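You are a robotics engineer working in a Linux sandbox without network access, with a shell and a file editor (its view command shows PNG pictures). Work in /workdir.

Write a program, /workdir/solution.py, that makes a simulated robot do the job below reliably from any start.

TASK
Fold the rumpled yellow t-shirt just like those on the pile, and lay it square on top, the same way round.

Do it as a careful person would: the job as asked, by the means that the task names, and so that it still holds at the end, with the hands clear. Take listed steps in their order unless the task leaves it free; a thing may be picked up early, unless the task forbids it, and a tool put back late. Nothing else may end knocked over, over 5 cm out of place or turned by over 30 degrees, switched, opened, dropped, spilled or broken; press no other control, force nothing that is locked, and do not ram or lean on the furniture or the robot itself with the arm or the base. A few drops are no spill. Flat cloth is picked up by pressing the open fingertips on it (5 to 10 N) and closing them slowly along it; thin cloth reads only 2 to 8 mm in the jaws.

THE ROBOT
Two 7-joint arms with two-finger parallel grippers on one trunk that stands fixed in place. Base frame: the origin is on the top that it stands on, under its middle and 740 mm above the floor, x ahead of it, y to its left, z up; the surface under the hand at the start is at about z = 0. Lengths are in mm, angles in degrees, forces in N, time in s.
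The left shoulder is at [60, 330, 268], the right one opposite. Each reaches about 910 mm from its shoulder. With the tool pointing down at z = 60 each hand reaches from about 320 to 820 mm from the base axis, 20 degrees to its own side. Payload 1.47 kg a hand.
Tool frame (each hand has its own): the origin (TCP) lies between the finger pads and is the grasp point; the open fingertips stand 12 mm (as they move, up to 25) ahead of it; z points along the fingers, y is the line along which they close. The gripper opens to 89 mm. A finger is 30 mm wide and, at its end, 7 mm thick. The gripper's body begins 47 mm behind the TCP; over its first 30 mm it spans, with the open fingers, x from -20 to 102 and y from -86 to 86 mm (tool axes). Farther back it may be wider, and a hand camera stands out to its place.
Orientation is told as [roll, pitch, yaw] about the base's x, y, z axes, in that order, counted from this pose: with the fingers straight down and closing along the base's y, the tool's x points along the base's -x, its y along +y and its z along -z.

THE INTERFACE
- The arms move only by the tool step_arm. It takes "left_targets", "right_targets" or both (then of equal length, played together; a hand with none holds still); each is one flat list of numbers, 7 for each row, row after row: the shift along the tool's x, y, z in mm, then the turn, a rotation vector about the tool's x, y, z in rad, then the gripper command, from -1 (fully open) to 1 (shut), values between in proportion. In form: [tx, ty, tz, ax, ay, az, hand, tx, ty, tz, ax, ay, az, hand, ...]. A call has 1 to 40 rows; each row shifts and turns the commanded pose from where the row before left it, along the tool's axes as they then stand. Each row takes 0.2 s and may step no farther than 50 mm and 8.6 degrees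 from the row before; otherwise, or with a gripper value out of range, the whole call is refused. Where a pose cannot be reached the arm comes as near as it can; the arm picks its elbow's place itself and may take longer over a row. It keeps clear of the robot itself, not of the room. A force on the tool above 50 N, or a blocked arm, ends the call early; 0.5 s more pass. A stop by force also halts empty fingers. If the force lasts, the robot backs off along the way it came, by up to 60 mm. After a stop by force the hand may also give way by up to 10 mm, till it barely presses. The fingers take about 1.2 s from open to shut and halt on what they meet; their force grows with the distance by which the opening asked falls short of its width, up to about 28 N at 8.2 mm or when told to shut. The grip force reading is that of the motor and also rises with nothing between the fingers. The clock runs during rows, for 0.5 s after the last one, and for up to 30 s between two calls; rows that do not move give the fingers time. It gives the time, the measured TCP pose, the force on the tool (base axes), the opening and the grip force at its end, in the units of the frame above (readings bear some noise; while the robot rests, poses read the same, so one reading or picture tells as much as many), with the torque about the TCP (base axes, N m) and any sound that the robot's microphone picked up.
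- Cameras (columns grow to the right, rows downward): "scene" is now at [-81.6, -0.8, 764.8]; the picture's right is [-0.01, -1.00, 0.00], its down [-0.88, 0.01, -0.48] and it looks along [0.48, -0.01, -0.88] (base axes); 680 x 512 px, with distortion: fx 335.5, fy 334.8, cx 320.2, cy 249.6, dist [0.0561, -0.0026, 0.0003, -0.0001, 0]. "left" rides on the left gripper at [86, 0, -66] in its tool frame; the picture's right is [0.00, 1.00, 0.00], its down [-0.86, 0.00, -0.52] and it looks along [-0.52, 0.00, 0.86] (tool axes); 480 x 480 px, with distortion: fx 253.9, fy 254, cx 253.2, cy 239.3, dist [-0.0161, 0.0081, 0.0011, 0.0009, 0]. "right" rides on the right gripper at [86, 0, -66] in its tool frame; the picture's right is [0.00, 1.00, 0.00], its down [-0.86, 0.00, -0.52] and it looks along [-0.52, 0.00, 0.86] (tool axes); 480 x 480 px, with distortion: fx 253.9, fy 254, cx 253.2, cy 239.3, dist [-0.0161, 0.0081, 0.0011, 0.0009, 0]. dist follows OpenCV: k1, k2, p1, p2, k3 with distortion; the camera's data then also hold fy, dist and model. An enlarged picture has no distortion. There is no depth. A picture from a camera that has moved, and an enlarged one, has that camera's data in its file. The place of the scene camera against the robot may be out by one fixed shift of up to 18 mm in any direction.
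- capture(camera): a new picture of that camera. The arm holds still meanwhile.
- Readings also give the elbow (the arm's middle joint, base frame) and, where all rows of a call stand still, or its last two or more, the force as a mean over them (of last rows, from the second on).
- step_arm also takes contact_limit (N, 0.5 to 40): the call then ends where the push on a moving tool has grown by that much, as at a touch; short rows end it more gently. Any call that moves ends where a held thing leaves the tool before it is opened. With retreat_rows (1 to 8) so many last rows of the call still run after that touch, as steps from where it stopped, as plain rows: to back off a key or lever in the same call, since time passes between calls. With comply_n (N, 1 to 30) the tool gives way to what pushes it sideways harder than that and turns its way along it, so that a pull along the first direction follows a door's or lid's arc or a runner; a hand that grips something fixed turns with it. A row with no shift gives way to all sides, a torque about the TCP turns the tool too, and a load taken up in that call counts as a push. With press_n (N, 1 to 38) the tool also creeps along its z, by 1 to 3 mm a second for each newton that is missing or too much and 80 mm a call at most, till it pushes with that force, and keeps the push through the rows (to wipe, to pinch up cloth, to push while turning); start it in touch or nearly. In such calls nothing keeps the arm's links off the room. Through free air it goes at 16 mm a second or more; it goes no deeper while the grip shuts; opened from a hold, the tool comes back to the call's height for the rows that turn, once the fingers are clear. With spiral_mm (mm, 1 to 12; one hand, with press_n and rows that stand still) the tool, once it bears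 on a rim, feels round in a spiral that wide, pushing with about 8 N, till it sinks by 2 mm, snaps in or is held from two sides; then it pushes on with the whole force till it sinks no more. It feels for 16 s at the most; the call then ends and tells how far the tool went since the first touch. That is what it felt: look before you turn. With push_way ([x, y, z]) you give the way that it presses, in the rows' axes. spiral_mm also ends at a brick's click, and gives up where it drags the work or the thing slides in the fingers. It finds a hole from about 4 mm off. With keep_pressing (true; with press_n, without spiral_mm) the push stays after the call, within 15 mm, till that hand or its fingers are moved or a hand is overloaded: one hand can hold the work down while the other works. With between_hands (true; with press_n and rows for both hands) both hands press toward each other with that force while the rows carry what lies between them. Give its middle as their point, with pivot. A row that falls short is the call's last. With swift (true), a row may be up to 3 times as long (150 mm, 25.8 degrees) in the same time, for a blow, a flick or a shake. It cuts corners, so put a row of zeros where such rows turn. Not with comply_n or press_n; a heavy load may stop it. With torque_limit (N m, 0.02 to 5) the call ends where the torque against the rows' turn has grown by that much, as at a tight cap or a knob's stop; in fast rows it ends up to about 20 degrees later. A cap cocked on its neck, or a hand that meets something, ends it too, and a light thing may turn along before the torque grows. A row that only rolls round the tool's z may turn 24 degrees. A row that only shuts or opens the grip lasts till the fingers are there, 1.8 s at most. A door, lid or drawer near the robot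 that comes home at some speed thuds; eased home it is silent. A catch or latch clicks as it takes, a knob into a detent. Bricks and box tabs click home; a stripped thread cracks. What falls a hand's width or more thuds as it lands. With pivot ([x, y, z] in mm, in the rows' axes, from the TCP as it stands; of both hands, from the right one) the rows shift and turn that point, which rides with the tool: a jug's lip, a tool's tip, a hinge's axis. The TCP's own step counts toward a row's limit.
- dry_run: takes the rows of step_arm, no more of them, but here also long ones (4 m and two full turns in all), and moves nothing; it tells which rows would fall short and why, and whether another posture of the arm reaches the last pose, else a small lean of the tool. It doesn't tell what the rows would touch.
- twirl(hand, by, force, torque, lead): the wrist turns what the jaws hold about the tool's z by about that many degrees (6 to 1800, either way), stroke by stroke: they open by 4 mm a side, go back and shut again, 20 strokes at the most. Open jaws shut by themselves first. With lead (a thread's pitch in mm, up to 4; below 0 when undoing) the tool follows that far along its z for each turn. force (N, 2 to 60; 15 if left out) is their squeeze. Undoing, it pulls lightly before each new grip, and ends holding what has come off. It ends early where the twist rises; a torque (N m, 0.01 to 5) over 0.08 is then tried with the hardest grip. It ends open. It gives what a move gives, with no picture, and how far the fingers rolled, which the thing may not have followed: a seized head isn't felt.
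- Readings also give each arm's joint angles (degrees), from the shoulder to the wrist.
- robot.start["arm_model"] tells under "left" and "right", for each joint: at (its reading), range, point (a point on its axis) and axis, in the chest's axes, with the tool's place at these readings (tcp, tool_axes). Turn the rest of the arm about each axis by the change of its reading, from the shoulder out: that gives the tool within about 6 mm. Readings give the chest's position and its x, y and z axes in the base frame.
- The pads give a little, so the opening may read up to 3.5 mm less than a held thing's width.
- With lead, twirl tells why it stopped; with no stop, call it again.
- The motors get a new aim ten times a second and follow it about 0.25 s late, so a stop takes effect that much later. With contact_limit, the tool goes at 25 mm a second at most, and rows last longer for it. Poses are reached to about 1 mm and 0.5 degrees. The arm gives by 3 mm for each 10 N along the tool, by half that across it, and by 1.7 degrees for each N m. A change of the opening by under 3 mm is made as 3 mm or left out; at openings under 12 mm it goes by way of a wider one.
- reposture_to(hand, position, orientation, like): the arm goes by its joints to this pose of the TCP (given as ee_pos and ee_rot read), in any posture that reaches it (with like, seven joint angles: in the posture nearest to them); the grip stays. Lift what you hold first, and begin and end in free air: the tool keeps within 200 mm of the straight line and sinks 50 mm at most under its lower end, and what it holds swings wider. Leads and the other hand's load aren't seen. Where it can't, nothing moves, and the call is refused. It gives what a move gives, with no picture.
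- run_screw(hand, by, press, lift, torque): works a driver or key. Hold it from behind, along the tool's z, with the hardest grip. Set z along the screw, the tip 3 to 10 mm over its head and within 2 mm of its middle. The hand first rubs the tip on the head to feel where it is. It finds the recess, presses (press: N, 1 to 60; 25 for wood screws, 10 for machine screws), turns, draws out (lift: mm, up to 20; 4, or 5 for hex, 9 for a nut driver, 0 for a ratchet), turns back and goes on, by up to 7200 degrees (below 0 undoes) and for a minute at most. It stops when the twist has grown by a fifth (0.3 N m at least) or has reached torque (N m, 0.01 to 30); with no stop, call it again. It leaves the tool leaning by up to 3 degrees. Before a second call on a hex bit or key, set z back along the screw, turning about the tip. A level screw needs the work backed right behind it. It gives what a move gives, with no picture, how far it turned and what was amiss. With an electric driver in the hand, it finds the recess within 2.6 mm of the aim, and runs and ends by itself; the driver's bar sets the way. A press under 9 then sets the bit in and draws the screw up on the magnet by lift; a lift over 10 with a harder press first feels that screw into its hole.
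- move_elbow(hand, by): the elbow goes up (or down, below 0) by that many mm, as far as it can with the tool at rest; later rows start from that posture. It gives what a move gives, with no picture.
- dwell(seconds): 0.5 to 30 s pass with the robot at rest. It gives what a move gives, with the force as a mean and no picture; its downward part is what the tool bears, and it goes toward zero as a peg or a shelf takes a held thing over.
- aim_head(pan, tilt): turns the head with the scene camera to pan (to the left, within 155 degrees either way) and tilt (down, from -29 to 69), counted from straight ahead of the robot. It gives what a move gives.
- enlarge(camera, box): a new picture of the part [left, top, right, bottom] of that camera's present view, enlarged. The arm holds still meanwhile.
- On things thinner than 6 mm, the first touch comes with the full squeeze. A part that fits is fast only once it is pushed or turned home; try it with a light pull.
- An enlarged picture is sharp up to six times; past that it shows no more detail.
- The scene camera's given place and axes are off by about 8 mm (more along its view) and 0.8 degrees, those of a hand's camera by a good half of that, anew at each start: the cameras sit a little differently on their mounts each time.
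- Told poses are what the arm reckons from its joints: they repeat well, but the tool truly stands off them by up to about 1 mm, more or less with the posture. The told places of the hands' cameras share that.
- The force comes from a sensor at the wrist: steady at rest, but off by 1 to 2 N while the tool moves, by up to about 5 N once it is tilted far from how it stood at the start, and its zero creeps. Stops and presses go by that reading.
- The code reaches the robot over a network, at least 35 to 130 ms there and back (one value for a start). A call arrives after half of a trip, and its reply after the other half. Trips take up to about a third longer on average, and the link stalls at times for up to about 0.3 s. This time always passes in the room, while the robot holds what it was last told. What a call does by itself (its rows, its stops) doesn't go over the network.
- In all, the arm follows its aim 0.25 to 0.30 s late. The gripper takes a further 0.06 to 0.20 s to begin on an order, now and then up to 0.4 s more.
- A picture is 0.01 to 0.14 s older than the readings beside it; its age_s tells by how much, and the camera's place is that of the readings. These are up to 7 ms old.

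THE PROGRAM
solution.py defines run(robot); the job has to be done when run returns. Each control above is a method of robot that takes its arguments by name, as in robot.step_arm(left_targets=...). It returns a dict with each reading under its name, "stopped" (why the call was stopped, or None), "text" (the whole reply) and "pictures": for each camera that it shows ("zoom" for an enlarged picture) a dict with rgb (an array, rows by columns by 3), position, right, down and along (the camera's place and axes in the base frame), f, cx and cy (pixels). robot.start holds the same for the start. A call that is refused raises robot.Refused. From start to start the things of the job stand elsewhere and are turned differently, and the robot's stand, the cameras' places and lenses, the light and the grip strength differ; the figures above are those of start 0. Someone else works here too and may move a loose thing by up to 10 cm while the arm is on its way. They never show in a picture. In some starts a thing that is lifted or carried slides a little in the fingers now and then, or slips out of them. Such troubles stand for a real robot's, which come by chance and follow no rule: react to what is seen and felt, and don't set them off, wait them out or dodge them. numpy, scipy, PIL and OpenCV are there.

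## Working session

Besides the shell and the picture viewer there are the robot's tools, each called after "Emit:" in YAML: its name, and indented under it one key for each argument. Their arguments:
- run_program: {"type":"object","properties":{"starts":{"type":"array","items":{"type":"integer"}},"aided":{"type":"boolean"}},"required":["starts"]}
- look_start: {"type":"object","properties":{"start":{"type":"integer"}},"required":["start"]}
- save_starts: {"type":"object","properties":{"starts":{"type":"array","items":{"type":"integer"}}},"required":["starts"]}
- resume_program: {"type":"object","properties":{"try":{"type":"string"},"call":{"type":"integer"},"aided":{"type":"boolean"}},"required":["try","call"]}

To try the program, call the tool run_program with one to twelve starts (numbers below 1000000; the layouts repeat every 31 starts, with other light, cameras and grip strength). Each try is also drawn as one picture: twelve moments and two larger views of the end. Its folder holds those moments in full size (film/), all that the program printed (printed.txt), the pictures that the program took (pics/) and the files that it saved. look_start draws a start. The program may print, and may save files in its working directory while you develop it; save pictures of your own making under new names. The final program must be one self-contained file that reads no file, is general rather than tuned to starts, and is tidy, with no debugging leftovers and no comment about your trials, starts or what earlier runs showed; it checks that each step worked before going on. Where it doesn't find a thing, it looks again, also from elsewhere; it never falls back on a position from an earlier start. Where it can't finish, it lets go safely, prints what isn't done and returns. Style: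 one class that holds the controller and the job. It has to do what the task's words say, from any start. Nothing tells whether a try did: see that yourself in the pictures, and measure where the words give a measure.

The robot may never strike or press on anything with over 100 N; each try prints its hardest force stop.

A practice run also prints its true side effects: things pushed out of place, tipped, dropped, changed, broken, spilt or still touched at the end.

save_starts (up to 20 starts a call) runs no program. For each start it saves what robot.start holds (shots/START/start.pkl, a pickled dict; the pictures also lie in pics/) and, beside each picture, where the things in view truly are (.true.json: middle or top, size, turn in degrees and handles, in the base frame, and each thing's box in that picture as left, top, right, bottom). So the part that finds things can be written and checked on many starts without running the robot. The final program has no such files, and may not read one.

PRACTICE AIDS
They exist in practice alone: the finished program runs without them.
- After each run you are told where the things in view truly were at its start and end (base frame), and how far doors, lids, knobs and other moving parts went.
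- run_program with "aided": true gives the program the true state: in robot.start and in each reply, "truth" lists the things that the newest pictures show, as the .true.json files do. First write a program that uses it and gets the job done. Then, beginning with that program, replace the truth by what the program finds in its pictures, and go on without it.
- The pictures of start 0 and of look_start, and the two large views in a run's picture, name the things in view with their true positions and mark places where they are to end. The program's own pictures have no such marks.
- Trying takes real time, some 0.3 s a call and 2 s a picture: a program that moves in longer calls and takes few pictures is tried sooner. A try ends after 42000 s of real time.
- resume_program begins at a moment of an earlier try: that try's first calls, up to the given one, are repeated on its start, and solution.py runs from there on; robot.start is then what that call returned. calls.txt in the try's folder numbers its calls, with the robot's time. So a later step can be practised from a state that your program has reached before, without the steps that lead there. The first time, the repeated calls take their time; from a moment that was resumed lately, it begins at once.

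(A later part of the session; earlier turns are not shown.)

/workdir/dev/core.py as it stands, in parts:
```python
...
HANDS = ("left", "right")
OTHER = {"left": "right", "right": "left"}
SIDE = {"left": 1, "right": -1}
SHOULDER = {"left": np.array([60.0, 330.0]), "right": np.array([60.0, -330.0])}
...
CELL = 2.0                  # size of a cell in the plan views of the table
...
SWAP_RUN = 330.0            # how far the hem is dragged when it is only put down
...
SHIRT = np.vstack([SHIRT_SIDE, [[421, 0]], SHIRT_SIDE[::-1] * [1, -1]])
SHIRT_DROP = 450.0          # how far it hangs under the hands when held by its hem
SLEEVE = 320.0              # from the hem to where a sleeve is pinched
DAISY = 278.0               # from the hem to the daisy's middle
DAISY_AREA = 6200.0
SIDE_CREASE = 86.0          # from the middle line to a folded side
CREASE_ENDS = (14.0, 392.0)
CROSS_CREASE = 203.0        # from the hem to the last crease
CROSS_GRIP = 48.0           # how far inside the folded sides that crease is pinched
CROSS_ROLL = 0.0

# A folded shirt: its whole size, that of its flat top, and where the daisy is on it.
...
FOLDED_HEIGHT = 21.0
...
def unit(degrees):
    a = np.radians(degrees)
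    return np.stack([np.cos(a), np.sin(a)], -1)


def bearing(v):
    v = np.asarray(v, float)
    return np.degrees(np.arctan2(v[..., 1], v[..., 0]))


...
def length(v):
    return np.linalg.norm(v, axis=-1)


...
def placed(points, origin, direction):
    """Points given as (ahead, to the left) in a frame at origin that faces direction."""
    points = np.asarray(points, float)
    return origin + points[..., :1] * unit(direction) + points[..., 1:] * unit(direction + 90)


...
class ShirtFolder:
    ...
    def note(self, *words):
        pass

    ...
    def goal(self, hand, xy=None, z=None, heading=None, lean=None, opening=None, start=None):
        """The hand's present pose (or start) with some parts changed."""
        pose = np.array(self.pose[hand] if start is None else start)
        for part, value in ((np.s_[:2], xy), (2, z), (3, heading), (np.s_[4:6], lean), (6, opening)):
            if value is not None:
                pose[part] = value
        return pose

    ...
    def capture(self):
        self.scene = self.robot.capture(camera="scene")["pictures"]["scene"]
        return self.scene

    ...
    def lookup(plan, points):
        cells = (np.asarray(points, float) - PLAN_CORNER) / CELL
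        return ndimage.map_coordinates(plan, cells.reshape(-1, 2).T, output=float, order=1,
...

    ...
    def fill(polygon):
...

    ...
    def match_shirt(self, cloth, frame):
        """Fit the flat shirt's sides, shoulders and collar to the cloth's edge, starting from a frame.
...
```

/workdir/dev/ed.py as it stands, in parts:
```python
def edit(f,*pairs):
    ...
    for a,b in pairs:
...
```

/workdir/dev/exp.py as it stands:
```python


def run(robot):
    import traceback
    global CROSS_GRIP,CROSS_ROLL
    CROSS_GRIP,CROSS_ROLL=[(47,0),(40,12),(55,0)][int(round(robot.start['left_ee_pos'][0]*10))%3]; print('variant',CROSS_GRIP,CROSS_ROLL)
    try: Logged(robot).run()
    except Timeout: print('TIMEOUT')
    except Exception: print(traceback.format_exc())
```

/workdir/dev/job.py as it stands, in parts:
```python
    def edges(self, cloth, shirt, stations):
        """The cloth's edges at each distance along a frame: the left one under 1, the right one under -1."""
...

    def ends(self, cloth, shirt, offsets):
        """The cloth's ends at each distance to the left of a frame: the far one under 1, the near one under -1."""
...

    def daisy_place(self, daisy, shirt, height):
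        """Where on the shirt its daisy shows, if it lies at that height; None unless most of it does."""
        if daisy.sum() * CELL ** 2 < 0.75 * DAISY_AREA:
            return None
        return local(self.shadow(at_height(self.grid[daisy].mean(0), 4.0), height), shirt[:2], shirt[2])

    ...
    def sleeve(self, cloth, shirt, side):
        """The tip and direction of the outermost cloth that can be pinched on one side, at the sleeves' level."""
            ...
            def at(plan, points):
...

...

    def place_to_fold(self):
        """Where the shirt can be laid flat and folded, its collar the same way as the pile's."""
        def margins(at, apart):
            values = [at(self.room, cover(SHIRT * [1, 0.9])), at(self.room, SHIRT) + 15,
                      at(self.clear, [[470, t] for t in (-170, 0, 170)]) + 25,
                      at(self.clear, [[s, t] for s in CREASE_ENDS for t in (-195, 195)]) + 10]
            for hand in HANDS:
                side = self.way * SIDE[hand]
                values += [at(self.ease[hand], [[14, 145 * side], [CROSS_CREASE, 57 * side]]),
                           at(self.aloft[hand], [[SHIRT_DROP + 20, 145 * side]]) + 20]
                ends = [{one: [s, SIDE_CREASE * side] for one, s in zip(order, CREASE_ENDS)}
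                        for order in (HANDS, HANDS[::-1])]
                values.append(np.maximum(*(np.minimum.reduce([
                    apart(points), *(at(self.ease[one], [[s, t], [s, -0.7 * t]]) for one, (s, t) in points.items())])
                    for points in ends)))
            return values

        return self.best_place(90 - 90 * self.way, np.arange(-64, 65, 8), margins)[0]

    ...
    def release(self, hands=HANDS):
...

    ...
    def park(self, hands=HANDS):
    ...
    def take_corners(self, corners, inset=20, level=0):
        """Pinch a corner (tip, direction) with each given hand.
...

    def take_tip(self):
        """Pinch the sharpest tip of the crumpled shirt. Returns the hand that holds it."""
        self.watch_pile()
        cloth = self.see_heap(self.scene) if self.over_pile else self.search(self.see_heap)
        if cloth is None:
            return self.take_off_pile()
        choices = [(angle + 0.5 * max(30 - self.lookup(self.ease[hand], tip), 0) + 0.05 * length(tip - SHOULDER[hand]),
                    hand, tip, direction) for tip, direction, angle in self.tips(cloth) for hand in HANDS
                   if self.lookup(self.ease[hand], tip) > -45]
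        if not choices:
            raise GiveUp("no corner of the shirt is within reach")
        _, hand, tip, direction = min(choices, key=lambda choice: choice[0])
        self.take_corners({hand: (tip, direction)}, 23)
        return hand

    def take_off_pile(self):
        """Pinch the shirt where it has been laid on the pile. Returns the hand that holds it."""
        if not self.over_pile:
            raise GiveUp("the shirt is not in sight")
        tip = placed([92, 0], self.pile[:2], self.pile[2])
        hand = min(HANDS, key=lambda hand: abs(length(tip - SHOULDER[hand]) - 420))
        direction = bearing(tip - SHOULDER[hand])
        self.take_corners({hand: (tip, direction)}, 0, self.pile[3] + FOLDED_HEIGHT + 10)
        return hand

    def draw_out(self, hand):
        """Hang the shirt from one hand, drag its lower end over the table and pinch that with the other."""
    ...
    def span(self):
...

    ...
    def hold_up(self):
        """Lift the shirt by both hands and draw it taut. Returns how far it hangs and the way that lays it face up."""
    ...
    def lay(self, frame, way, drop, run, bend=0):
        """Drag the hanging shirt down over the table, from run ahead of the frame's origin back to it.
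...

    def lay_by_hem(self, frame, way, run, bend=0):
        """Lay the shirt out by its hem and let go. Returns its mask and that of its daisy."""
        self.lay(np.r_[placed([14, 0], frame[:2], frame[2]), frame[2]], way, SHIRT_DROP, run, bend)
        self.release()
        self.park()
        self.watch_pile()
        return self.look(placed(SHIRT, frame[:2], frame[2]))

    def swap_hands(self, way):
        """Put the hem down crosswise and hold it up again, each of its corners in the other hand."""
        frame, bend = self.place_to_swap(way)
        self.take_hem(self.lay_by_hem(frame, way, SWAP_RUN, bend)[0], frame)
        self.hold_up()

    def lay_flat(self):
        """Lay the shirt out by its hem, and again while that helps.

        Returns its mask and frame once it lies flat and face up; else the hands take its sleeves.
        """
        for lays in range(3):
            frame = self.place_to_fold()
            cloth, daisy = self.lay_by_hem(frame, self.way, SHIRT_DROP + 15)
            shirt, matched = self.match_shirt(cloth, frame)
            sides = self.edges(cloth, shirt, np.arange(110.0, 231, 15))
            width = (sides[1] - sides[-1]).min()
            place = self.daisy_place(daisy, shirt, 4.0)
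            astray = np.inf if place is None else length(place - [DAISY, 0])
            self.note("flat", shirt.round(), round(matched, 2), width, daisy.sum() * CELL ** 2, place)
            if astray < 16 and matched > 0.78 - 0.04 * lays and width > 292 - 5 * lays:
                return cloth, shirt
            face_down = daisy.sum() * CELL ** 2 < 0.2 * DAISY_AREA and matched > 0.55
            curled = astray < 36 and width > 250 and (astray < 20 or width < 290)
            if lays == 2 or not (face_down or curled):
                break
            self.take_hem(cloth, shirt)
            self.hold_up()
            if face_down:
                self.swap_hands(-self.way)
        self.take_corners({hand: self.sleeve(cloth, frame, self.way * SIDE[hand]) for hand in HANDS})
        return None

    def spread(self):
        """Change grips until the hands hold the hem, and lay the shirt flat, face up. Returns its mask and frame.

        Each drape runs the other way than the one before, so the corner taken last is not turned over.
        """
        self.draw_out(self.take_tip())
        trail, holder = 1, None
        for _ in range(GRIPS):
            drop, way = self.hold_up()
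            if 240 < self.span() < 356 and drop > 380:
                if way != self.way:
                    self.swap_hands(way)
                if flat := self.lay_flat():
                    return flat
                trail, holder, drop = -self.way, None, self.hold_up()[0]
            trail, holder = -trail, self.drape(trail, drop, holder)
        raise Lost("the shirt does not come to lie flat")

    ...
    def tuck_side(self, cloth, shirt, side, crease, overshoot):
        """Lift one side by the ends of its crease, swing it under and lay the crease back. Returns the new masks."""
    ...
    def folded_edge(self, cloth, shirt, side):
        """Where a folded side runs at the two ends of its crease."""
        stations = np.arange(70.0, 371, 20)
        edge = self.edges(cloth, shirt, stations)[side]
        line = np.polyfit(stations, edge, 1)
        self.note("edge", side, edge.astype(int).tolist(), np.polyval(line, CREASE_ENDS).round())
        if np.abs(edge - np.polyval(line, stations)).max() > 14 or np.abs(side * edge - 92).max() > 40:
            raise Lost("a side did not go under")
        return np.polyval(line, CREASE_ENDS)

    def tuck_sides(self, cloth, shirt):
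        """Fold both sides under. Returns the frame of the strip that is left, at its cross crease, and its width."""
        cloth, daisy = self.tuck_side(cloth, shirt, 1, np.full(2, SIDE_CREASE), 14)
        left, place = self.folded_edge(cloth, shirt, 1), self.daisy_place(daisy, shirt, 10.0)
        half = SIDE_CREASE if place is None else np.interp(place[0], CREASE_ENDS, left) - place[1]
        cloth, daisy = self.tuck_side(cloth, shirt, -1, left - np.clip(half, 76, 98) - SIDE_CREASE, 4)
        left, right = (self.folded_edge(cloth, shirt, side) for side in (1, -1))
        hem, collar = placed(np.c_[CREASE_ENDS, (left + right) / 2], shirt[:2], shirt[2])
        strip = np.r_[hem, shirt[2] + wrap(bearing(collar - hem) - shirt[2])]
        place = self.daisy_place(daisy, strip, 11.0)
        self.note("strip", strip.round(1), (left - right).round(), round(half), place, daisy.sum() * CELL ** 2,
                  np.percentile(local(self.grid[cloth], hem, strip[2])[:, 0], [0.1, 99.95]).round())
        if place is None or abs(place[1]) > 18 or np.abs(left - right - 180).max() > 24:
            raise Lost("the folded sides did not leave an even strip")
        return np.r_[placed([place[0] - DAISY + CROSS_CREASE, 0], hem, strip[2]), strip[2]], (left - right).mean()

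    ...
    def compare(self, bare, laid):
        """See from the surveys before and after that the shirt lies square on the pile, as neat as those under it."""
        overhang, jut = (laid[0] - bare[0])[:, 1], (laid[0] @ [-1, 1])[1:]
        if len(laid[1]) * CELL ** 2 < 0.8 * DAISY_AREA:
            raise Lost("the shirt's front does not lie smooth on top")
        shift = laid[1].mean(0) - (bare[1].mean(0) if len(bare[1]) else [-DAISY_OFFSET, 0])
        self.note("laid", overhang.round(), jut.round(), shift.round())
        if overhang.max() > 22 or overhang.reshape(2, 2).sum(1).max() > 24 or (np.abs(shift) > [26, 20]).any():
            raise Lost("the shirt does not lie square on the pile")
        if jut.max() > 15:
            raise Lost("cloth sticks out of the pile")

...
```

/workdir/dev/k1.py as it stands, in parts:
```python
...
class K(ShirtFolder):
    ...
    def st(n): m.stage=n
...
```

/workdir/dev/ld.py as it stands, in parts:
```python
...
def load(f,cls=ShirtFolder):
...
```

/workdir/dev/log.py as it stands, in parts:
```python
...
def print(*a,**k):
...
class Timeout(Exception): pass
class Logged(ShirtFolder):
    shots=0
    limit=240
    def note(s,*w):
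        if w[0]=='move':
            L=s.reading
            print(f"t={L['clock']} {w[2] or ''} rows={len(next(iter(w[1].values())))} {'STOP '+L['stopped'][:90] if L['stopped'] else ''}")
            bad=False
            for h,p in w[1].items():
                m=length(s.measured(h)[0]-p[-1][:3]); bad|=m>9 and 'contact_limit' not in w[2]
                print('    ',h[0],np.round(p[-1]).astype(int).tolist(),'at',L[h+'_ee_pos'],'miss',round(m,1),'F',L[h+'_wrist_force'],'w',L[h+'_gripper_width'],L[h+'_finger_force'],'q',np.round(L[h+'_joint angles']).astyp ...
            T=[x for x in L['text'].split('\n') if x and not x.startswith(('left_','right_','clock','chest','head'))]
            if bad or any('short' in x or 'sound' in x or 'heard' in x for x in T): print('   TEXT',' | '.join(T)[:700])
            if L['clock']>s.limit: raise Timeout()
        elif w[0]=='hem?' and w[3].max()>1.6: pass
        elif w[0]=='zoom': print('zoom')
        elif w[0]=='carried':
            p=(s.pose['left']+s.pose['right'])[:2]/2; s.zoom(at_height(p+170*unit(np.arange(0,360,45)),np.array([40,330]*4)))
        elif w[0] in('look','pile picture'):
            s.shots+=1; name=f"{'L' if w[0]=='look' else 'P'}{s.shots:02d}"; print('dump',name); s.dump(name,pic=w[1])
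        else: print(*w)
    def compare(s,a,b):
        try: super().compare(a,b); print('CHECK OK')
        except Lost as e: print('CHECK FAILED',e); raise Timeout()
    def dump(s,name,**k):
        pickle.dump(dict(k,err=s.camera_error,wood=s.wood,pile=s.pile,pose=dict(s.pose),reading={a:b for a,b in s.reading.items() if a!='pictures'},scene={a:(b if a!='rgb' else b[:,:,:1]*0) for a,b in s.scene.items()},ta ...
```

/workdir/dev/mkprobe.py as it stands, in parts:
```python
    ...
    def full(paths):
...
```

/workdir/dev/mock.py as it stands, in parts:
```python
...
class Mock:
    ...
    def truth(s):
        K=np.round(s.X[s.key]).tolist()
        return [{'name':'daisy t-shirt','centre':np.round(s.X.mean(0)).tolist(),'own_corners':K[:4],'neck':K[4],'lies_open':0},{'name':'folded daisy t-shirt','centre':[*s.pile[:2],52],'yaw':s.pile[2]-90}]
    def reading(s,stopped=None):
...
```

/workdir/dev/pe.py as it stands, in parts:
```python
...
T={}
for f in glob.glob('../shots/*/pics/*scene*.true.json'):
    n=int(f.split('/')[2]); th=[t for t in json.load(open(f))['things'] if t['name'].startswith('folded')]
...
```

View /tmp/a.png

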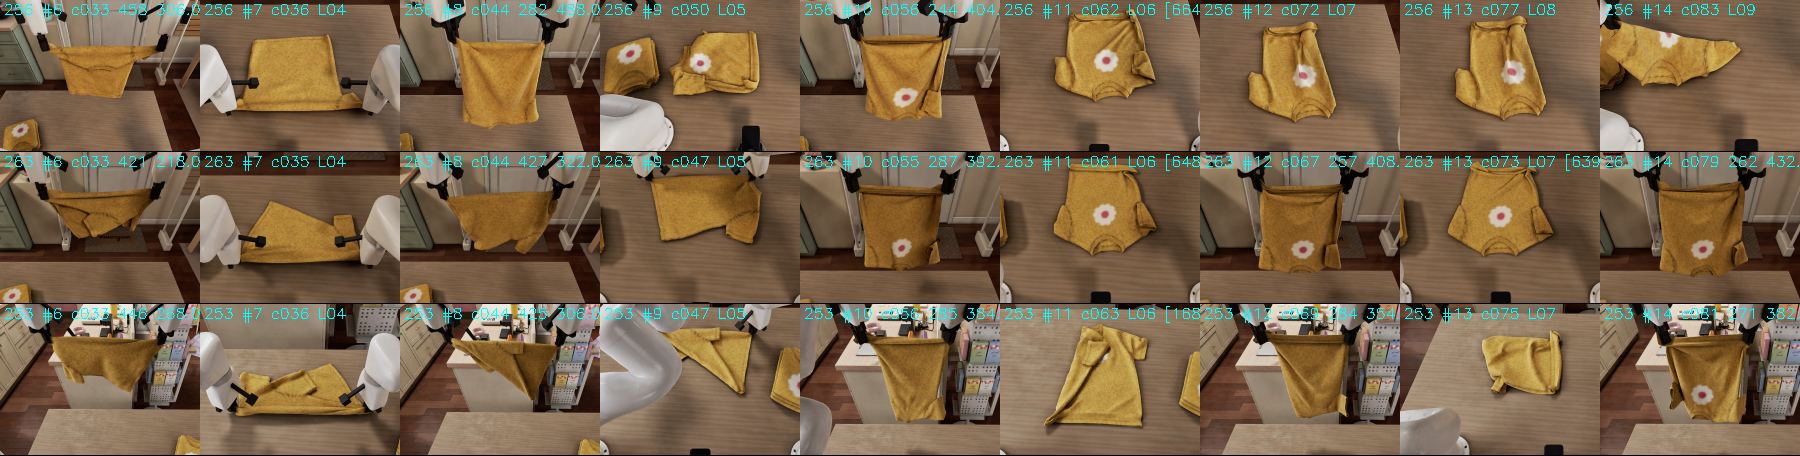

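```bash
cd /workdir/dev; cp core.py core_v6.py; cp job.py job_v6.py; cat ed.py; cat > e7.py <<'E'
from ed import edit
edit('core.py',[
("""SLEEVE = 320.0 ""","""SHOULDER_TIP = np.array([388.0, 145.0])     # where the shoulder meets the sleeve
SLEEVE = 320.0 """),
("""SIDE_CREASE = 86.0          # from the middle line to a folded side
CREASE_ENDS = (14.0, 392.0)
""","""SIDE_CREASE = 82.0          # from the middle line to where a side is pinched
CREASE_ENDS = (14.0, 392.0)
CREASE_TAPER = 8.0          # how much nearer to the middle line the second side is pinched at its shoulder
"""),
("CROSS_GRIP = 48.0 ","CROSS_GRIP = 36.0 "),
("CROSS_ROLL = 0.0\n","CROSS_ROLL = 12.0           # how far the hands then roll, so that the hanging sides stay shut\n"),
])
edit('job.py',[
('''    def daisy_place(self, daisy, shirt, height):
        """Where on the shirt its daisy shows, if it lies at that height; None unless most of it does."""
        if daisy.sum() * CELL ** 2 < 0.75 * DAISY_AREA:''',
'''    def daisy_place(self, daisy, shirt, height):
        """Where on the shirt its daisy shows, if it lies at that height; None unless most of it does."""
        if daisy.sum() * CELL ** 2 < 0.6 * DAISY_AREA:'''),
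('''    def place_to_fold(self):
        """Where the shirt can be laid flat and folded, its collar the same way as the pile's."""
''','''    def place_to_fold(self, start, end):
        """Where the shirt can be laid flat and folded, its collar the same way as the pile's.

        The hands that lay it come down from start to end, as counted from its hem.
        """
'''),
('''                values += [at(self.ease[hand], [[14, 145 * side], [CROSS_CREASE, 57 * side]]),
                           at(self.aloft[hand], [[SHIRT_DROP + 20, 145 * side]]) + 20]''',
'''                values += [at(self.ease[hand], [[end, 145 * side], [CROSS_CREASE, 57 * side]]),
                           at(self.aloft[hand], [[start, 145 * side]]) + 20]'''),
('''    def take_tip(self):''','''    def take_shoulders(self, cloth, shirt):
        """Pinch the laid shirt where its shoulders meet its sleeves."""
        corners = {}
        for hand in HANDS:
            side = self.way * SIDE[hand]
            end = np.clip(self.ends(cloth, shirt, [side * SHOULDER_TIP[1]])[1][0], SHOULDER_TIP[0] - 20, SHOULDER_TIP[0] + 8)
            corners[hand] = placed([end, side * SHOULDER_TIP[1]], shirt[:2], shirt[2]), shirt[2] + 45 * side
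        self.take_corners(corners, 26)

    def take_tip(self):'''),
('''        """Pinch the shirt where it has been laid on the pile. Returns the hand that holds it."""''',
 '''        """Lift the shirt off the pile by its last crease and take it by its far end. Returns the hand that holds it."""'''),
('''        tip = placed([92, 0], self.pile[:2], self.pile[2])
        hand = min(HANDS, key=lambda hand: abs(length(tip - SHOULDER[hand]) - 420))
        direction = bearing(tip - SHOULDER[hand])
        self.take_corners({hand: (tip, direction)}, 0, self.pile[3] + FOLDED_HEIGHT + 10)
        return hand
''','''        tip = placed([-70, 0], self.pile[:2], self.pile[2])
        hand = max(HANDS, key=lambda hand: min(self.lookup(self.aloft[hand], tip), 40) - 0.02 * length(tip - SHOULDER[hand]))
        self.take_corners({hand: (tip, bearing(tip - SHOULDER[hand]))}, 0, self.pile[3] + FOLDED_HEIGHT + 10)
        self.draw_out(hand)
        self.release([hand])
        self.park([hand])
        return OTHER[hand]
'''),
('''    def lay_by_hem(self, frame, way, run, bend=0):
        """Lay the shirt out by its hem and let go. Returns its mask and that of its daisy."""
        self.lay(np.r_[placed([14, 0], frame[:2], frame[2]), frame[2]], way, SHIRT_DROP, run, bend)
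        self.release()
''','''    def lay_out(self, frame, way, start, end, bend=0):
        """Lay the shirt out in a frame and let go. Returns its mask and that of its daisy.

        The hands come down from start to end, as counted from its hem.
        """
        ahead = 1 if start > end else -1
        held = np.r_[placed([end, 0], frame[:2], frame[2]), frame[2] + 90 - 90 * ahead]
        self.lay(held, ahead * way, SHIRT_DROP if start > end else SHIRT_DROP - 40, abs(start - end), bend)
        self.release()
'''),
("self.lay_by_hem(frame, way, SWAP_RUN, bend)[0]","self.lay_out(frame, way, 14 + SWAP_RUN, 14, bend)[0]"),
("if 240 < self.span() < 356 and drop > 380:","if 240 < self.span() < 356 and drop > 345:"),
('''np.full(2, SIDE_CREASE), 14)
        left, place = self.folded_edge(cloth, shirt, 1), self.daisy_place(daisy, shirt, 10.0)
        half = SIDE_CREASE if place is None else np.interp(place[0], CREASE_ENDS, left) - place[1]
        cloth, daisy = self.tuck_side(cloth, shirt, -1, left - np.clip(half, 76, 98) - SIDE_CREASE, 4)
''','''np.full(2, SIDE_CREASE), 14)
        left, place = self.folded_edge(cloth, shirt, 1), self.daisy_place(daisy, shirt, 10.0)
        half = SIDE_CREASE + 6 if place is None else np.interp(place[0], CREASE_ENDS, left) - place[1]
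        crease = left - np.clip(half, 74, 94) - SIDE_CREASE + [0, CREASE_TAPER]
        cloth, daisy = self.tuck_side(cloth, shirt, -1, crease, 4)
'''),
("np.abs(side * edge - 92).max() > 40","np.abs(side * edge - 88).max() > 42"),
("np.abs(left - right - 180).max() > 24","np.abs(left - right - 170).max() > 26"),
("overhang.reshape(2, 2).sum(1).max() > 24","np.abs(overhang.reshape(2, 2).sum(1)).max() > 22"),
])
s=open('job.py').read()
a=s.index("    def lay_flat(self):"); b=s.index("    def spread(self):")
s=s[:a]+'''    def lay_flat(self):
        """Lay the shirt out by its hem; while that helps, lay it again by its shoulders and its hem in turn.

        Returns its mask and frame once it lies flat and face up; else the hands take its sleeves.
        """
        by_hem = True
        for lays in range(4):
            start, end = BY_HEM if by_hem else BY_SHOULDERS
            frame = self.place_to_fold(start, end)
            cloth, daisy = self.lay_out(frame, self.way, start, end)
            shirt, matched = self.match_shirt(cloth, frame)
            sides = self.edges(cloth, shirt, np.arange(110.0, 231, 15))
            width = (sides[1] - sides[-1]).min()
            hem = self.ends(cloth, shirt, [-SIDE_CREASE, SIDE_CREASE])[-1].max()
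            place = self.daisy_place(daisy, shirt, 4.0)
            astray = np.inf if place is None else length(place - [DAISY, 0])
            self.note("flat", shirt.round(), round(matched, 2), width, hem, daisy.sum() * CELL ** 2, place, by_hem)
            if astray < 16 and matched > 0.78 - 0.03 * lays and width > 292 - 4 * lays and hem < 32 + 8 * lays and lays >= RELAY:
                return cloth, shirt
            face_down = daisy.sum() * CELL ** 2 < 0.2 * DAISY_AREA and matched > 0.65 and width > 270
            if lays == 3 or not (face_down or (astray < 36 and width > 250)):
                break
            by_hem = face_down or not by_hem
            (self.take_hem if by_hem else self.take_shoulders)(cloth, shirt)
            self.hold_up()
            if face_down:
                self.swap_hands(-self.way)
        self.take_corners({hand: self.sleeve(cloth, frame, self.way * SIDE[hand]) for hand in HANDS})
        return None

'''+s[b:]
open('job.py','w').write(s)
edit('core.py',[("SLEEVE = 320.0 ","BY_HEM = (479.0, 14.0)      # where the hands begin and end, counted from the hem, when they lay it out\nBY_SHOULDERS = (-40.0, 370.0)\nRELAY = 0\nSLEEVE = 320.0 ")])
E
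PYTHONPATH=. python e7.py; cat k1.py; cat m2.py | head -60
```

```text
def edit(f,*pairs):
    s=open('/workdir/dev/'+f).read()
    for a,b in pairs:
        assert s.count(a)==1,(s.count(a),a)
        s=s.replace(a,b)
    open('/workdir/dev/'+f,'w').write(s)
"""kinematic walk through every stage with ideal cloth"""
import sys,numpy as np,time,builtins
import kin,mock
from scipy.spatial.transform import Rotation as Rot
exec(open('/workdir/dev/core.py').read()+open('/workdir/dev/job.py').read())
class KM(mock.Mock):
    taut=500; stage=''; worst={}
    def step_arm(s,left_targets=None,right_targets=None,swift=False,contact_limit=None,press_n=None,**kw):
        A={h:np.array(v,float).reshape(-1,7) for h,v in(('left',left_targets),('right',right_targets)) if v is not None}
        k=3 if swift else 1
        assert len({len(a) for a in A.values()})==1
        for h,a in A.items():
            if not 1<=len(a)<=40 or np.linalg.norm(a[:,:3],axis=1).max()>50*k or np.degrees(np.linalg.norm(a[:,3:6],axis=1).max())>8.6*k or abs(a[:,6]).max()>1 or not np.isfinite(a).all(): raise mock.Refused('rows '+str(a))
        stop=None; short=set()
        for i in range(len(a)):
            for h,a in A.items():
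                p,R=s.cmd[h]; p,R=p+R@a[i,:3],R@Rot.from_rotvec(a[i,3:6]).as_matrix()
                if press_n and i==0: p=p-[0,0,5]
                s.cmd[h]=p,R
                q=s.q[h].copy(); q[2]*=.85; q,e,an=kin.ik(h,p,R,q,25); s.q[h]=q
                if e>3 or an>2:
                    if h not in short: s.issues.append((s.stage,'short',h[0],np.round(p).tolist(),round(e),round(an),np.round(q).astype(int).tolist()))
                    short.add(h); s.cur[h]=kin.fk(h,q)[:2]
                else: s.cur[h]=p,R
                s.w[h]=max((1-a[i,6])*44.4,4)
            s.clock+=.2
            if contact_limit and np.linalg.norm(s.cur['left'][0]-s.cur['right'][0])>s.taut: stop='taut'; break
        for h in short: s.cmd[h]=s.cur[h]
        s.clock+=.6
        return s.reading(stop)
    def dry_run(s,left_targets=None,right_targets=None):
        bad=False
        for h,v in(('left',left_targets),('right',right_targets)):
            if v is None: continue
            p,R=s.cmd[h]; q=s.q[h].copy()
            for a in np.array(v).reshape(-1,7):
                n=max(1,int(np.linalg.norm(a[:3])/60),int(np.linalg.norm(a[3:6])/.25)); p0,R0=p,R
                for k in range(1,n+1):
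                    p,R=p0+R0@a[:3]*k/n,R0@Rot.from_rotvec(a[3:6]*k/n).as_matrix()
                    q[2]*=.85; q,e,an=kin.ik(h,p,R,q,25)
                bad|=e>3 or an>2
        return {'text':'short by' if bad else 'ok'}
    def capture(s,camera):
        r=s.reading(); r['pictures']={camera:s.render(s.cam)}; return r
class K(ShirtFolder):
    def note(s,*w):
        if w[0]=='move' and s.pile is not None:
            n=len(next(iter(w[1].values())))
            g=min(s.clearance(*[s.arm_balls(h,w[1][h][i] if h in w[1] else s.pose[h])[None] for h in HANDS])[0] for i in range(n)) if 'contact_limit' not in w[2] else 99
            if g<-8: s.robot.issues.append((s.robot.stage,'gap',round(g),{h[0]:np.round(p[-1]).astype(int).tolist() for h,p in w[1].items()}))
        if w[0]=='dry': s.costs.append((w[1],w[2][:2]))
    def see_hanging(s): return 450,False
    def look(s,a): return s.cloth,s.cloth
    def survey(s,h): s.overlook()
    def compare(s,a,b): pass
    def in_reach(s,ch):
        p=super().in_reach(ch)
        if s.robot.stage=='stack':
            for h,path in p.items():
                L=path[:,4:6]+s.reach_lean(h,path); s.info.append((h[0],'pinch',local(L[0],0,s.dirn).round().astype(int).tolist(),'land',local(L[-1],0,s.pile[2]).round().astype(int).tolist()))
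        return p
FULL=sys.argv[1][0]=='f'
if sys.argv[1][1:]: CROSS_GRIP=float(sys.argv[1][1:])
for k in map(int,sys.argv[2:]):
    m=KM(k); s=K(m); s.costs=[]; s.info=[]; s.prepare(); t=m.clock
    def st(n): m.stage=n
    try:
      if FULL:
        st('drape1'); s.take_corners({h:(np.array([380,120.*SIDE[h]+s.stage[1]*.5]),90*SIDE[h]) for h in HANDS}); m.taut=445; s.hold_up()
        f=s.place_to_drape(445,235,1); s.lay(f,1,265,305); s.release(['right'])
        st('B'); s.take_corners({'right':(placed([235,-95],f[:2],f[2]),f[2]-18)},23); s.info.append(('B',s.pose['right'].round().tolist(),round(s.splay))); m.taut=430; s.hold_up()
        st('drape2'); f=s.place_to_drape(430,270,-1); s.lay(f,-1,300,340); s.release(['left']); s.info.append(f.round().tolist())
        st('A'); s.take_corners({'left':(placed([255,100],f[:2],f[2]),f[2]+10)}); m.taut=300; s.hold_up(); s.info.append((round(s.splay),[round(s.pose[h][3]) for h in HANDS]))
        if s.way<0: st('swap'); f,b=s.place_to_swap(-s.way); s.cloth=s.fill(placed(SHIRT,f[:2],f[2])); s.swap_hands(-s.way)
        st('lay'); f=s.place_to_fold(); s.cloth=s.fill(placed(SHIRT,f[:2],f[2])); s.lay_by_hem(f,s.way,SHIRT_DROP+15)
        st('sleeves'); s.take_corners({h:s.sleeve(s.cloth,f,s.way*SIDE[h]) for h in HANDS}); m.taut=460; s.hold_up()
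        g=s.place_to_drape(460,290,-s.way); s.lay(g,-s.way,320,360); s.release(); s.info.append(g.round().tolist())
        st('hem'); s.take_corners({h:(placed([305,-155*s.way*SIDE[h]],g[:2],g[2]),g[2]-45*s.way*SIDE[h]) for h in HANDS}); m.taut=295; s.hold_up()
        st('lay2'); s.lay_by_hem(f,s.way,SHIRT_DROP+15)
      else: f=s.place_to_fold()
      sh=SHIRT.copy(); sh[:,0]=sh[:,0].clip(10,500); s.cloth=s.fill(placed(sh,f[:2],f[2]))
      c0=time.process_time()
      st('side1'); s.tuck_side(s.cloth,f,1,np.array([86.,86]),14); st('side2'); s.tuck_side(s.cloth,f,-1,np.array([-86.,-86]),4)
      s.dirn=f[2]; c1=time.process_time()
      st('stack'); s.stack(np.r_[placed([CROSS_CREASE,0],f[:2],f[2]),f[2]],180)
    except Lost as e: m.issues.append((m.stage,'LOST',str(e)))
    print('==',k,'way',s.way,'t',round(t),round(m.clock),f.round(),s.pile.round(),s.costs)
    print('    ',s.info)
    for i in m.issues: print('    ',*i)
    sys.stdout.flush()
import mock,sys,os,runpy,shutil,numpy as np,traceback,time
st=int(sys.argv[1]); out=f'/tmp/mock/start{st}'; shutil.rmtree(out,ignore_errors=True); os.makedirs(out); os.chdir(out)
G={}; exec(open('/workdir/solution.py').read(),G)
if len(sys.argv)>2:
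    m=mock.Mock(st,out,flat=np.array([400,0,0.])); s=G['Logged'](m); s.limit=2000; s.prepare(); fr=np.array([185,0,0.])
    m.X=np.c_[G['placed'](m.V,fr[:2],0),np.full(len(m.V),2.)]; m.T=m.T
    c,d=s.look(G['placed'](G['SHIRT'],np.array([185,0]),0)); sh,ok=s.match_shirt(c,fr); print(sh,ok,d.sum()*4)
    strip=s.fill(G['placed'](np.array([[0,88],[440,88],[440,-88],[0,-88]]),sh[:2],sh[2])); dz=G['length'](s.grid-G['placed']([278,0],sh[:2],sh[2]))<45
    def fake():
        look=s.look; s.look=lambda a:(strip,dz); s.tuck_side=lambda *a:(strip,dz)
        try: print(s.tuck_sides(c,sh))
        finally: s.look=look; del s.tuck_side
    def retake(dd):
        s.lay_by_hem=lambda *a:(c,dd); s.place_to_fold=lambda:fr; print(s.lay_flat(0) is None); del s.lay_by_hem,s.place_to_fold
    for f in (lambda:retake(dz),lambda:retake(dz&False),s.put_down,lambda:s.tuck_sides(c,sh),fake,lambda:s.stack(np.r_[G['placed']([203,0],sh[:2],sh[2]),sh[2]],178),s.put_down,s.take_off_pile,s.put_down,s.take_tip,s.put_down):
        t=time.process_time()
        try: f()
        except G['Lost'] as e: print('lost',e)
        print('step',round(time.process_time()-t,1))
else:
    m=mock.Mock(st,out); G['run'](m)
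print(m.clock,len(m.issues))Traceback (most recent call last):
  File "/workdir/dev/e7.py", line 2, in <module>
    edit('core.py',[
    ~~~~^^^^^^^^^^^^
    ("""SLEEVE = 320.0 ""","""SHOULDER_TIP = np.array([388.0, 145.0])     # where the shoulder meets the sleeve
    ^^^^^^^^^^^^^^^^^^^^^^^^^^^^^^^^^^^^^^^^^^^^^^^^^^^^^^^^^^^^^^^^^^^^^^^^^^^^^^^^^^^^^^^^^^^^^^^^^^^^^^^^^^^
    ...<8 lines>...
    ("CROSS_ROLL = 0.0\n","CROSS_ROLL = 12.0           # how far the hands then roll, so that the hanging sides stay shut\n"),
    ^^^^^^^^^^^^^^^^^^^^^^^^^^^^^^^^^^^^^^^^^^^^^^^^^^^^^^^^^^^^^^^^^^^^^^^^^^^^^^^^^^^^^^^^^^^^^^^^^^^^^^^^^^^^^^^^^^^^^^^^^^
    ])
    ^^
  File "/workdir/dev/ed.py", line 3, in edit
    for a,b in pairs:
        ^^^
ValueError: too many values to unpack (expected 2)
```

```bash
cd /workdir/dev; sed -i "s/^from ed import edit/import ed\ndef edit(f,p): ed.edit(f,*p)/" e7.py; PYTHONPATH=. python e7.py && python - <<'E'
s=open('k1.py').read()
s=s.replace("st('lay'); f=s.place_to_fold(); s.cloth=s.fill(placed(SHIRT,f[:2],f[2])); s.lay_by_hem(f,s.way,SHIRT_DROP+15)",
"st('lay'); f=s.place_to_fold(*BY_HEM); s.cloth=s.fill(placed(SHIRT,f[:2],f[2])); s.lay_out(f,s.way,*BY_HEM)\n        st('shoulders'); s.take_shoulders(s.cloth,f); m.taut=255; s.hold_up(); s.info.append(('sh',round(s.splay),f.round().tolist())); f=s.place_to_fold(*BY_SHOULDERS); s.cloth=s.fill(placed(SHIRT,f[:2],f[2])); st('shlay'); s.lay_out(f,s.way,*BY_SHOULDERS)")
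a=s.index("        st('sleeves')"); b=s.index("      else: f=")
s=s[:a]+s[b:]
s=s.replace("else: f=s.place_to_fold()","else: f=s.place_to_fold(*BY_HEM)").replace("[86.,86]","[82.,82]").replace("[-86.,-86]","[-82.,-74]").replace("f[2]],180)","f[2]],170)\n      st('off'); s.look=lambda a:(s.fill(placed([[0,60],[250,90],[250,-90],[0,-60]],a[:2].mean(0)+60*unit(bearing(a[2]-a[0])),bearing(a[2]-a[0]))),0); s.draw_out(s.take_off_pile())")
open('k1.py','w').write(s)
E
time (python k1.py f 0 1 2 3 4 5 6 8 10 12 14 15 > /tmp/k_a.txt 2>&1 & python k1.py f 11 17 18 19 21 22 23 26 27 28 29 30 > /tmp/k_b.txt 2>&1; wait); cut -c1-260 /tmp/k_a.txt /tmp/k_b.txt
```

```text
== 0 way 1 t 11 169 [232.  48.  24.] [ 277. -267.  331.   55.] [(55, 'ok'), (22, 'ok'), (175, 'ok')]
     [('B', [625.0, 32.0, 25.0, 162.0, -0.0, 0.0, 0.0], -35), [616.0, 36.0, 180.0], (34, [-46, 66]), ('sh', -42, [208.0, 108.0, -8.0]), ('l', 'pinch', [0, -20], 'land', [35, -32]), ('r', 'pinch', [0, 12], 'land', [-43, 0])]
     stack short l [206.0, -129.0, 200.0] 15 2 [174, 3, -100, 127, 173, -7, -37]
== 1 way 1 t 11 162 [ 232. -168.   56.] [ 518. -267.   68.   55.] [(159, 'ok'), (36, 'ok'), (85, 'ok')]
     [('B', [390.0, -84.0, 25.0, 142.0, 0.0, 0.0, 0.0], -35), [472.0, 132.0, 210.0], (34, [-76, 36]), ('sh', -42, [160.0, 0.0, 16.0]), ('l', 'pinch', [0, -36], 'land', [5, -48]), ('r', 'pinch', [0, 12], 'land', [35, 24])]
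     side1 gap -12 {'l': [373, 215, 33, 56, 37, -25, 0], 'r': [169, -100, 37, 56, 17, -11, 0]}
     side1 gap -12 {'l': [373, 215, 41, 56, 37, -25, 24], 'r': [169, -100, 41, 56, 17, -11, 24]}
     side1 gap -28 {'l': [349, 232, 76, 56, 37, -25, 24], 'r': [156, -91, 83, 56, 17, -11, 24]}
== 2 way 1 t 11 163 [172.  48.  16.] [ 301. -240.   31.   55.] [(51, 'ok'), (23, 'ok'), (102, 'ok')]
     [('B', [451.0, 44.0, 25.0, 152.0, 0.0, 0.0, 0.0], -35), [568.0, 108.0, 180.0], (34, [-66, 46]), ('sh', -42, [196.0, 72.0, 0.0]), ('l', 'pinch', [0, -20], 'land', [-10, -32]), ('r', 'pinch', [0, 28], 'land', [20, 40])]
     side1 gap -10 {'l': [175, 147, 90, 16, 12, -43, 24], 'r': [493, 256, 78, 16, 12, -43, 24]}
== 3 way 1 t 11 162 [196.   0.   0.] [ 300. -353.    3.   55.] [(22, 'ok'), (21, 'ok'), (116, 'ok')]
     [('B', [493.0, -16.0, 25.0, 162.0, 0.0, 0.0, 0.0], -35), [532.0, 0.0, 180.0], (34, [-56, 56]), ('sh', -42, [196.0, 0.0, 0.0]), ('l', 'pinch', [0, -12], 'land', [-10, -24]), ('r', 'pinch', [0, 28], 'land', [18, 42])]
== 4 way 1 t 11 168 [220. 228. -24.] [ 271. -213.  356.   55.] [(24, 'ok'), (43, 'ok'), (182, 'sh'), (186, 'sh'), (191, 'sh'), (192, 'sh'), (198, 'sh'), (200, 'ok')]
     [('B', [601.0, 116.0, 25.0, 162.0, 0.0, 0.0, 0.0], -35), [592.0, 96.0, 180.0], (34, [-56, 56]), ('sh', -42, [208.0, 132.0, -8.0]), ('l', 'pinch', [0, -44], 'land', [-10, -56]), ('r', 'pinch', [0, 20], 'land', [-40, 24])]
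== 5 way 1 t 11 161 [196.  12.   0.] [ 315. -361.  335.   55.] [(22, 'ok'), (21, 'ok'), (122, 'ok')]
     [('B', [625.0, -40.0, 25.0, 162.0, 0.0, 0.0, 0.0], -35), [532.0, 0.0, 180.0], (34, [-56, 56]), ('sh', -42, [196.0, 12.0, 0.0]), ('l', 'pinch', [0, -28], 'land', [35, -40]), ('r', 'pinch', [0, 20], 'land', [-25, 32])]
== 6 way 1 t 11 162 [184. -12.  16.] [ 515. -297.   21.   55.] [(64, 'ok'), (23, 'ok'), (68, 'ok')]
     [('B', [481.0, -52.0, 25.0, 162.0, 0.0, 0.0, 0.0], -35), [460.0, 96.0, 200.0], (34, [-66, 46]), ('sh', -42, [220.0, -72.0, 24.0]), ('l', 'pinch', [0, -12], 'land', [35, -24]), ('r', 'pinch', [0, 28], 'land', [35, 40])]
== 8 way -1 t 11 179 [604.   0. 180.] [302. 488. 200.  55.] [(22, 'ok'), (22, 'ok'), (140, 'ok')]
     [('B', [469.0, -88.0, 25.0, 162.0, 0.0, 0.0, 0.0], -35), [532.0, 0.0, 180.0], (34, [-56, 56]), ('sh', 42, [616.0, 0.0, 180.0]), ('l', 'pinch', [0, 12], 'land', [35, 24]), ('r', 'pinch', [0, -44], 'land', [-10, -56])]
== 10 way -1 t 11 185 [ 556. -228.  148.] [644. 104.  96.  55.] [(49, 'ok'), (23, 'ok'), (254, 'ok')]
     [('B', [481.0, -98.0, 25.0, -8.0, -0.0, -0.0, 0.0], -35), [496.0, 24.0, 190.0], (34, [-46, -114]), ('sh', 42, [592.0, -252.0, 148.0]), ('l', 'pinch', [0, 36], 'land', [-41, 20]), ('r', 'pinch', [0, -2], 'land', [35, -14])]
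== 12 way 1 t 11 163 [220.  36.   0.] [ 259. -314.    2.   55.] [(21, 'ok'), (20, 'ok'), (142, 'ok')]
     [('B', [625.0, 8.0, 25.0, 162.0, -0.0, 0.0, 0.0], -35), [568.0, 12.0, 180.0], (34, [-56, 56]), ('sh', -42, [196.0, 36.0, 0.0]), ('l', 'pinch', [0, -12], 'land', [-25, -24]), ('r', 'pinch', [0, 36], 'land', [-10, 48])]
== 14 way 1 t 11 163 [148.  24.   8.] [ 365. -279.  354.   55.] [(46, 'ok'), (86, 'ok'), (92, 'ok')]
     [('B', [517.0, 68.0, 25.0, 162.0, -0.0, 0.0, 0.0], -35), [544.0, 60.0, 180.0], (34, [-66, 46]), ('sh', -42, [160.0, 36.0, 24.0]), ('l', 'pinch', [0, -12], 'land', [35, -24]), ('r', 'pinch', [0, 28], 'land', [1, 40])]
== 15 way -1 t 11 180 [592.   0. 180.] [303. 438. 197.  55.] [(22, 'ok'), (22, 'ok'), (133, 'sh'), (139, 'sh'), (139, 'ok')]
     [('B', [517.0, -88.0, 25.0, -18.0, -0.0, -0.0, 0.0], -35), [532.0, 0.0, 180.0], (34, [-56, -124]), ('sh', 42, [592.0, 0.0, 180.0]), ('l', 'pinch', [0, 12], 'land', [35, 24]), ('r', 'pinch', [0, -44], 'land', [5, -56])]
== 11 way -1 t 11 180 [604.   0. 180.] [329. 438. 207.  55.] [(22, 'ok'), (22, 'ok'), (111, 'ok')]
     [('B', [577.0, -88.0, 25.0, 162.0, 0.0, -0.0, 0.0], -35), [532.0, 0.0, 180.0], (34, [-56, 56]), ('sh', 42, [616.0, 0.0, 180.0]), ('l', 'pinch', [0, 12], 'land', [35, 24]), ('r', 'pinch', [0, -44], 'land', [-10, -56])]
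== 17 way -1 t 11 182 [604.   0. 180.] [389. 375. 151.  55.] [(22, 'ok'), (22, 'ok'), (126, 'ok')]
     [('B', [469.0, -100.0, 25.0, -18.0, -0.0, -0.0, 0.0], -35), [580.0, 0.0, 180.0], (34, [-56, -124]), ('sh', 42, [616.0, 0.0, 180.0]), ('l', 'pinch', [0, 2], 'land', [35, 14]), ('r', 'pinch', [0, -44], 'land', [35, -56])]
== 18 way 1 t 11 160 [160.  12.   0.] [ 319. -343.   29.   55.] [(23, 'ok'), (46, 'ok'), (108, 'ok')]
     [('B', [439.0, -64.0, 25.0, 152.0, 0.0, 0.0, 0.0], -35), [532.0, 12.0, 180.0], (34, [-66, 46]), ('sh', -42, [172.0, 24.0, 24.0]), ('l', 'pinch', [0, -12], 'land', [-25, -24]), ('r', 'pinch', [0, 28], 'land', [35, 40])]
== 19 way 1 t 11 168 [160.  84.  24.] [ 278. -206.  342.   55.] [(237, 'ok'), (42, 'ok'), (164, 'ok')]
     [('B', [529.0, 128.0, 25.0, 162.0, 0.0, -0.0, 0.0], -35), [544.0, 108.0, 180.0], (34, [-56, 56]), ('sh', -42, [184.0, 252.0, -24.0]), ('l', 'pinch', [0, -28], 'land', [35, -40]), ('r', 'pinch', [0, 12], 'land', [-37, 7])]
     stack short l [188.0, -89.0, 120.0] 9 0 [174, 26, -92, 149, 168, 18, 0]
     stack short l [192.0, -92.0, 138.0] 6 0 [174, 13, -95, 139, 166, 0, -9]
== 21 way 1 t 11 163 [184.  36.   8.] [ 394. -254.  353.   55.] [(24, 'ok'), (22, 'ok'), (91, 'ok')]
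     [('B', [439.0, 20.0, 25.0, 152.0, 0.0, 0.0, 0.0], -35), [592.0, 72.0, 180.0], (34, [-66, 46]), ('sh', -42, [184.0, 36.0, 8.0]), ('l', 'pinch', [0, -12], 'land', [35, -24]), ('r', 'pinch', [0, 28], 'land', [3, 40])]
== 22 way 1 t 11 161 [184.   0.   0.] [ 280. -334.   18.   55.] [(22, 'ok'), (22, 'ok'), (168, 'ok')]
     [('B', [493.0, 20.0, 25.0, 162.0, 0.0, 0.0, 0.0], -35), [568.0, 12.0, 180.0], (34, [-66, 46]), ('sh', -42, [184.0, 0.0, 0.0]), ('l', 'pinch', [0, -12], 'land', [-25, -24]), ('r', 'pinch', [0, 28], 'land', [35, 40])]
     stack gap -11 {'l': [183, -301, 104, -72, -16, -31, 30], 'r': [200, -428, 102, -72, 21, 49, 30]}
== 23 way -1 t 11 180 [604. -72. 196.] [378. 211. 163.  55.] [(40, 'ok'), (47, 'ok'), (108, 'ok')]
     [('B', [481.0, -230.0, 25.0, -8.0, -0.0, 0.0, 0.0], -35), [628.0, -168.0, 170.0], (34, [-56, -124]), ('sh', 42, [628.0, -48.0, 204.0]), ('l', 'pinch', [0, 36], 'land', [35, 48]), ('r', 'pinch', [0, -36], 'land', [35, -48])]
== 26 way 1 t 11 163 [160.   0.   0.] [ 292. -511.   18.   55.] [(25, 'ok'), (25, 'ok'), (119, 'ok')]
     [('B', [469.0, -88.0, 25.0, 162.0, 0.0, 0.0, 0.0], -35), [532.0, 0.0, 180.0], (34, [-56, 56]), ('sh', -42, [148.0, 0.0, 0.0]), ('l', 'pinch', [0, -20], 'land', [-25, -32]), ('r', 'pinch', [0, 20], 'land', [35, 32])]
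== 27 way 1 t 11 166 [232. 204.  -8.] [ 379. -116.  350.   55.] [(176, 'ok'), (21, 'ok'), (93, 'ok')]
     [('B', [421.0, 212.0, 25.0, 162.0, 0.0, 0.0, 0.0], -35), [580.0, 228.0, 190.0], (34, [-66, 46]), ('sh', -42, [208.0, 192.0, 0.0]), ('l', 'pinch', [0, -28], 'land', [35, -40]), ('r', 'pinch', [0, 12], 'land', [5, 24])]
     off gap -32 {'l': [496, 72, 560, -90, 0, 0, 0]}
== 28 way 1 t 11 161 [220.  12.   8.] [ 402. -312.   12.   55.] [(27, 'ok'), (21, 'ok'), (74, 'ok')]
     [('B', [493.0, 8.0, 25.0, 162.0, 0.0, 0.0, 0.0], -35), [640.0, 36.0, 180.0], (34, [-56, 56]), ('sh', -42, [220.0, 12.0, 8.0]), ('l', 'pinch', [0, -28], 'land', [35, -40]), ('r', 'pinch', [0, 20], 'land', [35, 32])]
== 29 way 1 t 11 164 [172.  60.  16.] [ 397. -184.  356.   55.] [(73, 'ok'), (32, 'ok'), (93, 'ok')]
     [('B', [451.0, 92.0, 25.0, 152.0, 0.0, 0.0, 0.0], -35), [580.0, 168.0, 190.0], (34, [-56, 56]), ('sh', -42, [208.0, 264.0, -16.0]), ('l', 'pinch', [0, -20], 'land', [35, -32]), ('r', 'pinch', [0, 20], 'land', [4, 32])]
== 30 way 1 t 11 159 [208.  24.   0.] [ 366. -328.   27.   55.] [(21, 'ok'), (21, 'ok'), (91, 'ok')]
     [('B', [493.0, -4.0, 25.0, 162.0, 0.0, 0.0, 0.0], -35), [580.0, 36.0, 180.0], (34, [-56, 56]), ('sh', -42, [208.0, 24.0, 0.0]), ('l', 'pinch', [0, -12], 'land', [5, -24]), ('r', 'pinch', [0, 28], 'land', [35, 40])]
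real	1m29.898s
user	2m52.467s
sys	0m0.595s
```

```bash
cd /workdir/dev; python - <<'E'
import glob,json
T={}
for f in glob.glob('../shots/*/pics/*scene*.true.json'):
    n=int(f.split('/')[2]); T[n%31]=[t for t in json.load(open(f))['things'] if t['name']=='daisy t-shirt'][0]['centre'][:2]
V={0:(0,12),4:(1,12),7:(1,12),8:(0,12),9:(1,5),10:(0,12),13:(0,5),14:(1,12),16:(0,12),17:(1,12),24:(1,5),28:(0,5)}
open('exp.py','w').write(f'''

def run(robot):
    import traceback
    global RELAY,CROSS_ROLL
    V={ {tuple(T[k]):v for k,v in V.items()} }
    c=[t for t in robot.start['truth'] if t['name']=='daisy t-shirt'][0]['centre'][:2] if robot.start.get('truth') else [0,0]
    RELAY,CROSS_ROLL=V[min(V,key=lambda k:length(np.array(k)-c))]; print('variant',RELAY,CROSS_ROLL)
    try: Logged(robot).run()
    except Timeout: print('TIMEOUT')
    except Exception: print(traceback.format_exc())
''')
from ed import edit
edit('log.py',("limit=240","limit=265"),
("""        except Lost as e: print('CHECK FAILED',e); raise Timeout()
""","""        except Lost as e: print('CHECK FAILED',e); s.limit=min(s.limit,s.reading['clock']+60); raise
    def move(s,paths,*a,**k):
        if getattr(s,'stereo',None) and len(paths)==1:
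            (h,_),=paths.items(); s.stereo=None
            for i,d in enumerate((90,-90)):
                p=s.pose[h].copy() if i==0 else p
                super().move({h:s.goal(h,p[:2]+d*unit(p[3]+90),p[2]-50,start=p)},110); r=s.robot.capture(camera=h)
                s.dump(f'S{s.shots:02d}_{i}',pic=r['pictures'][h])
            print('truth',[t for t in r.get('truth',[]) if t['name']=='daisy t-shirt'])
        return super().move(paths,*a,**k)
"""),
("print('dump',name); s.dump(name,pic=w[1])","print('dump',name); s.dump(name,pic=w[1]); s.stereo=w[0]!='look' and s.over_pile and w[1]['rgb'].shape[:2]==(480,480) and w[1]['position'][2]<600"))
E
cat exp.py; cat core.py job.py log.py exp.py > ../solution.py; timeout 500 python m2.py 3; tail -5 /tmp/mock/start3/log.txt | cut -c1-200
```

```text
def run(robot):
    import traceback
    global RELAY,CROSS_ROLL
    V={(276.0, -11.0): (0, 12), (327.0, 125.0): (1, 12), (272.0, 58.0): (1, 12), (329.0, 126.0): (0, 12), (379.0, -25.0): (1, 5), (311.0, 39.0): (0, 12), (336.0, 34.0): (0, 5), (239.0, 87.0): (1, 12), (266.0, -58.0): (0, 12), (315.0, -62.0): (1, 12), (314.0, 23.0): (1, 5), (370.0, -27.0): (0, 5)}
    c=[t for t in robot.start['truth'] if t['name']=='daisy t-shirt'][0]['centre'][:2] if robot.start.get('truth') else [0,0]
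    RELAY,CROSS_ROLL=V[min(V,key=lambda k:length(np.array(k)-c))]; print('variant',RELAY,CROSS_ROLL)
    try: Logged(robot).run()
    except Timeout: print('TIMEOUT')
    except Exception: print(traceback.format_exc())
267.3999999999948 0
t=264.0 {'swift': True} rows=12 
     l [304, 0, 560, -90, 0, 0, 0] at [304.0, 0.0, 560.0] miss 0.0 F [0.0, 0.0, 0.0] w 4 0 q [51, 5, 2, 53, 0, 120, -36]
t=267.4  rows=14 
     l [304, 330, 250, -90, 0, 0, 0] at [304.0, 330.0, 250.0] miss 0.0 F [0.0, 0.0, 0.0] w 4 0 q [31, -53, -23, 151, -19, 80, -70]
TIMEOUT
```

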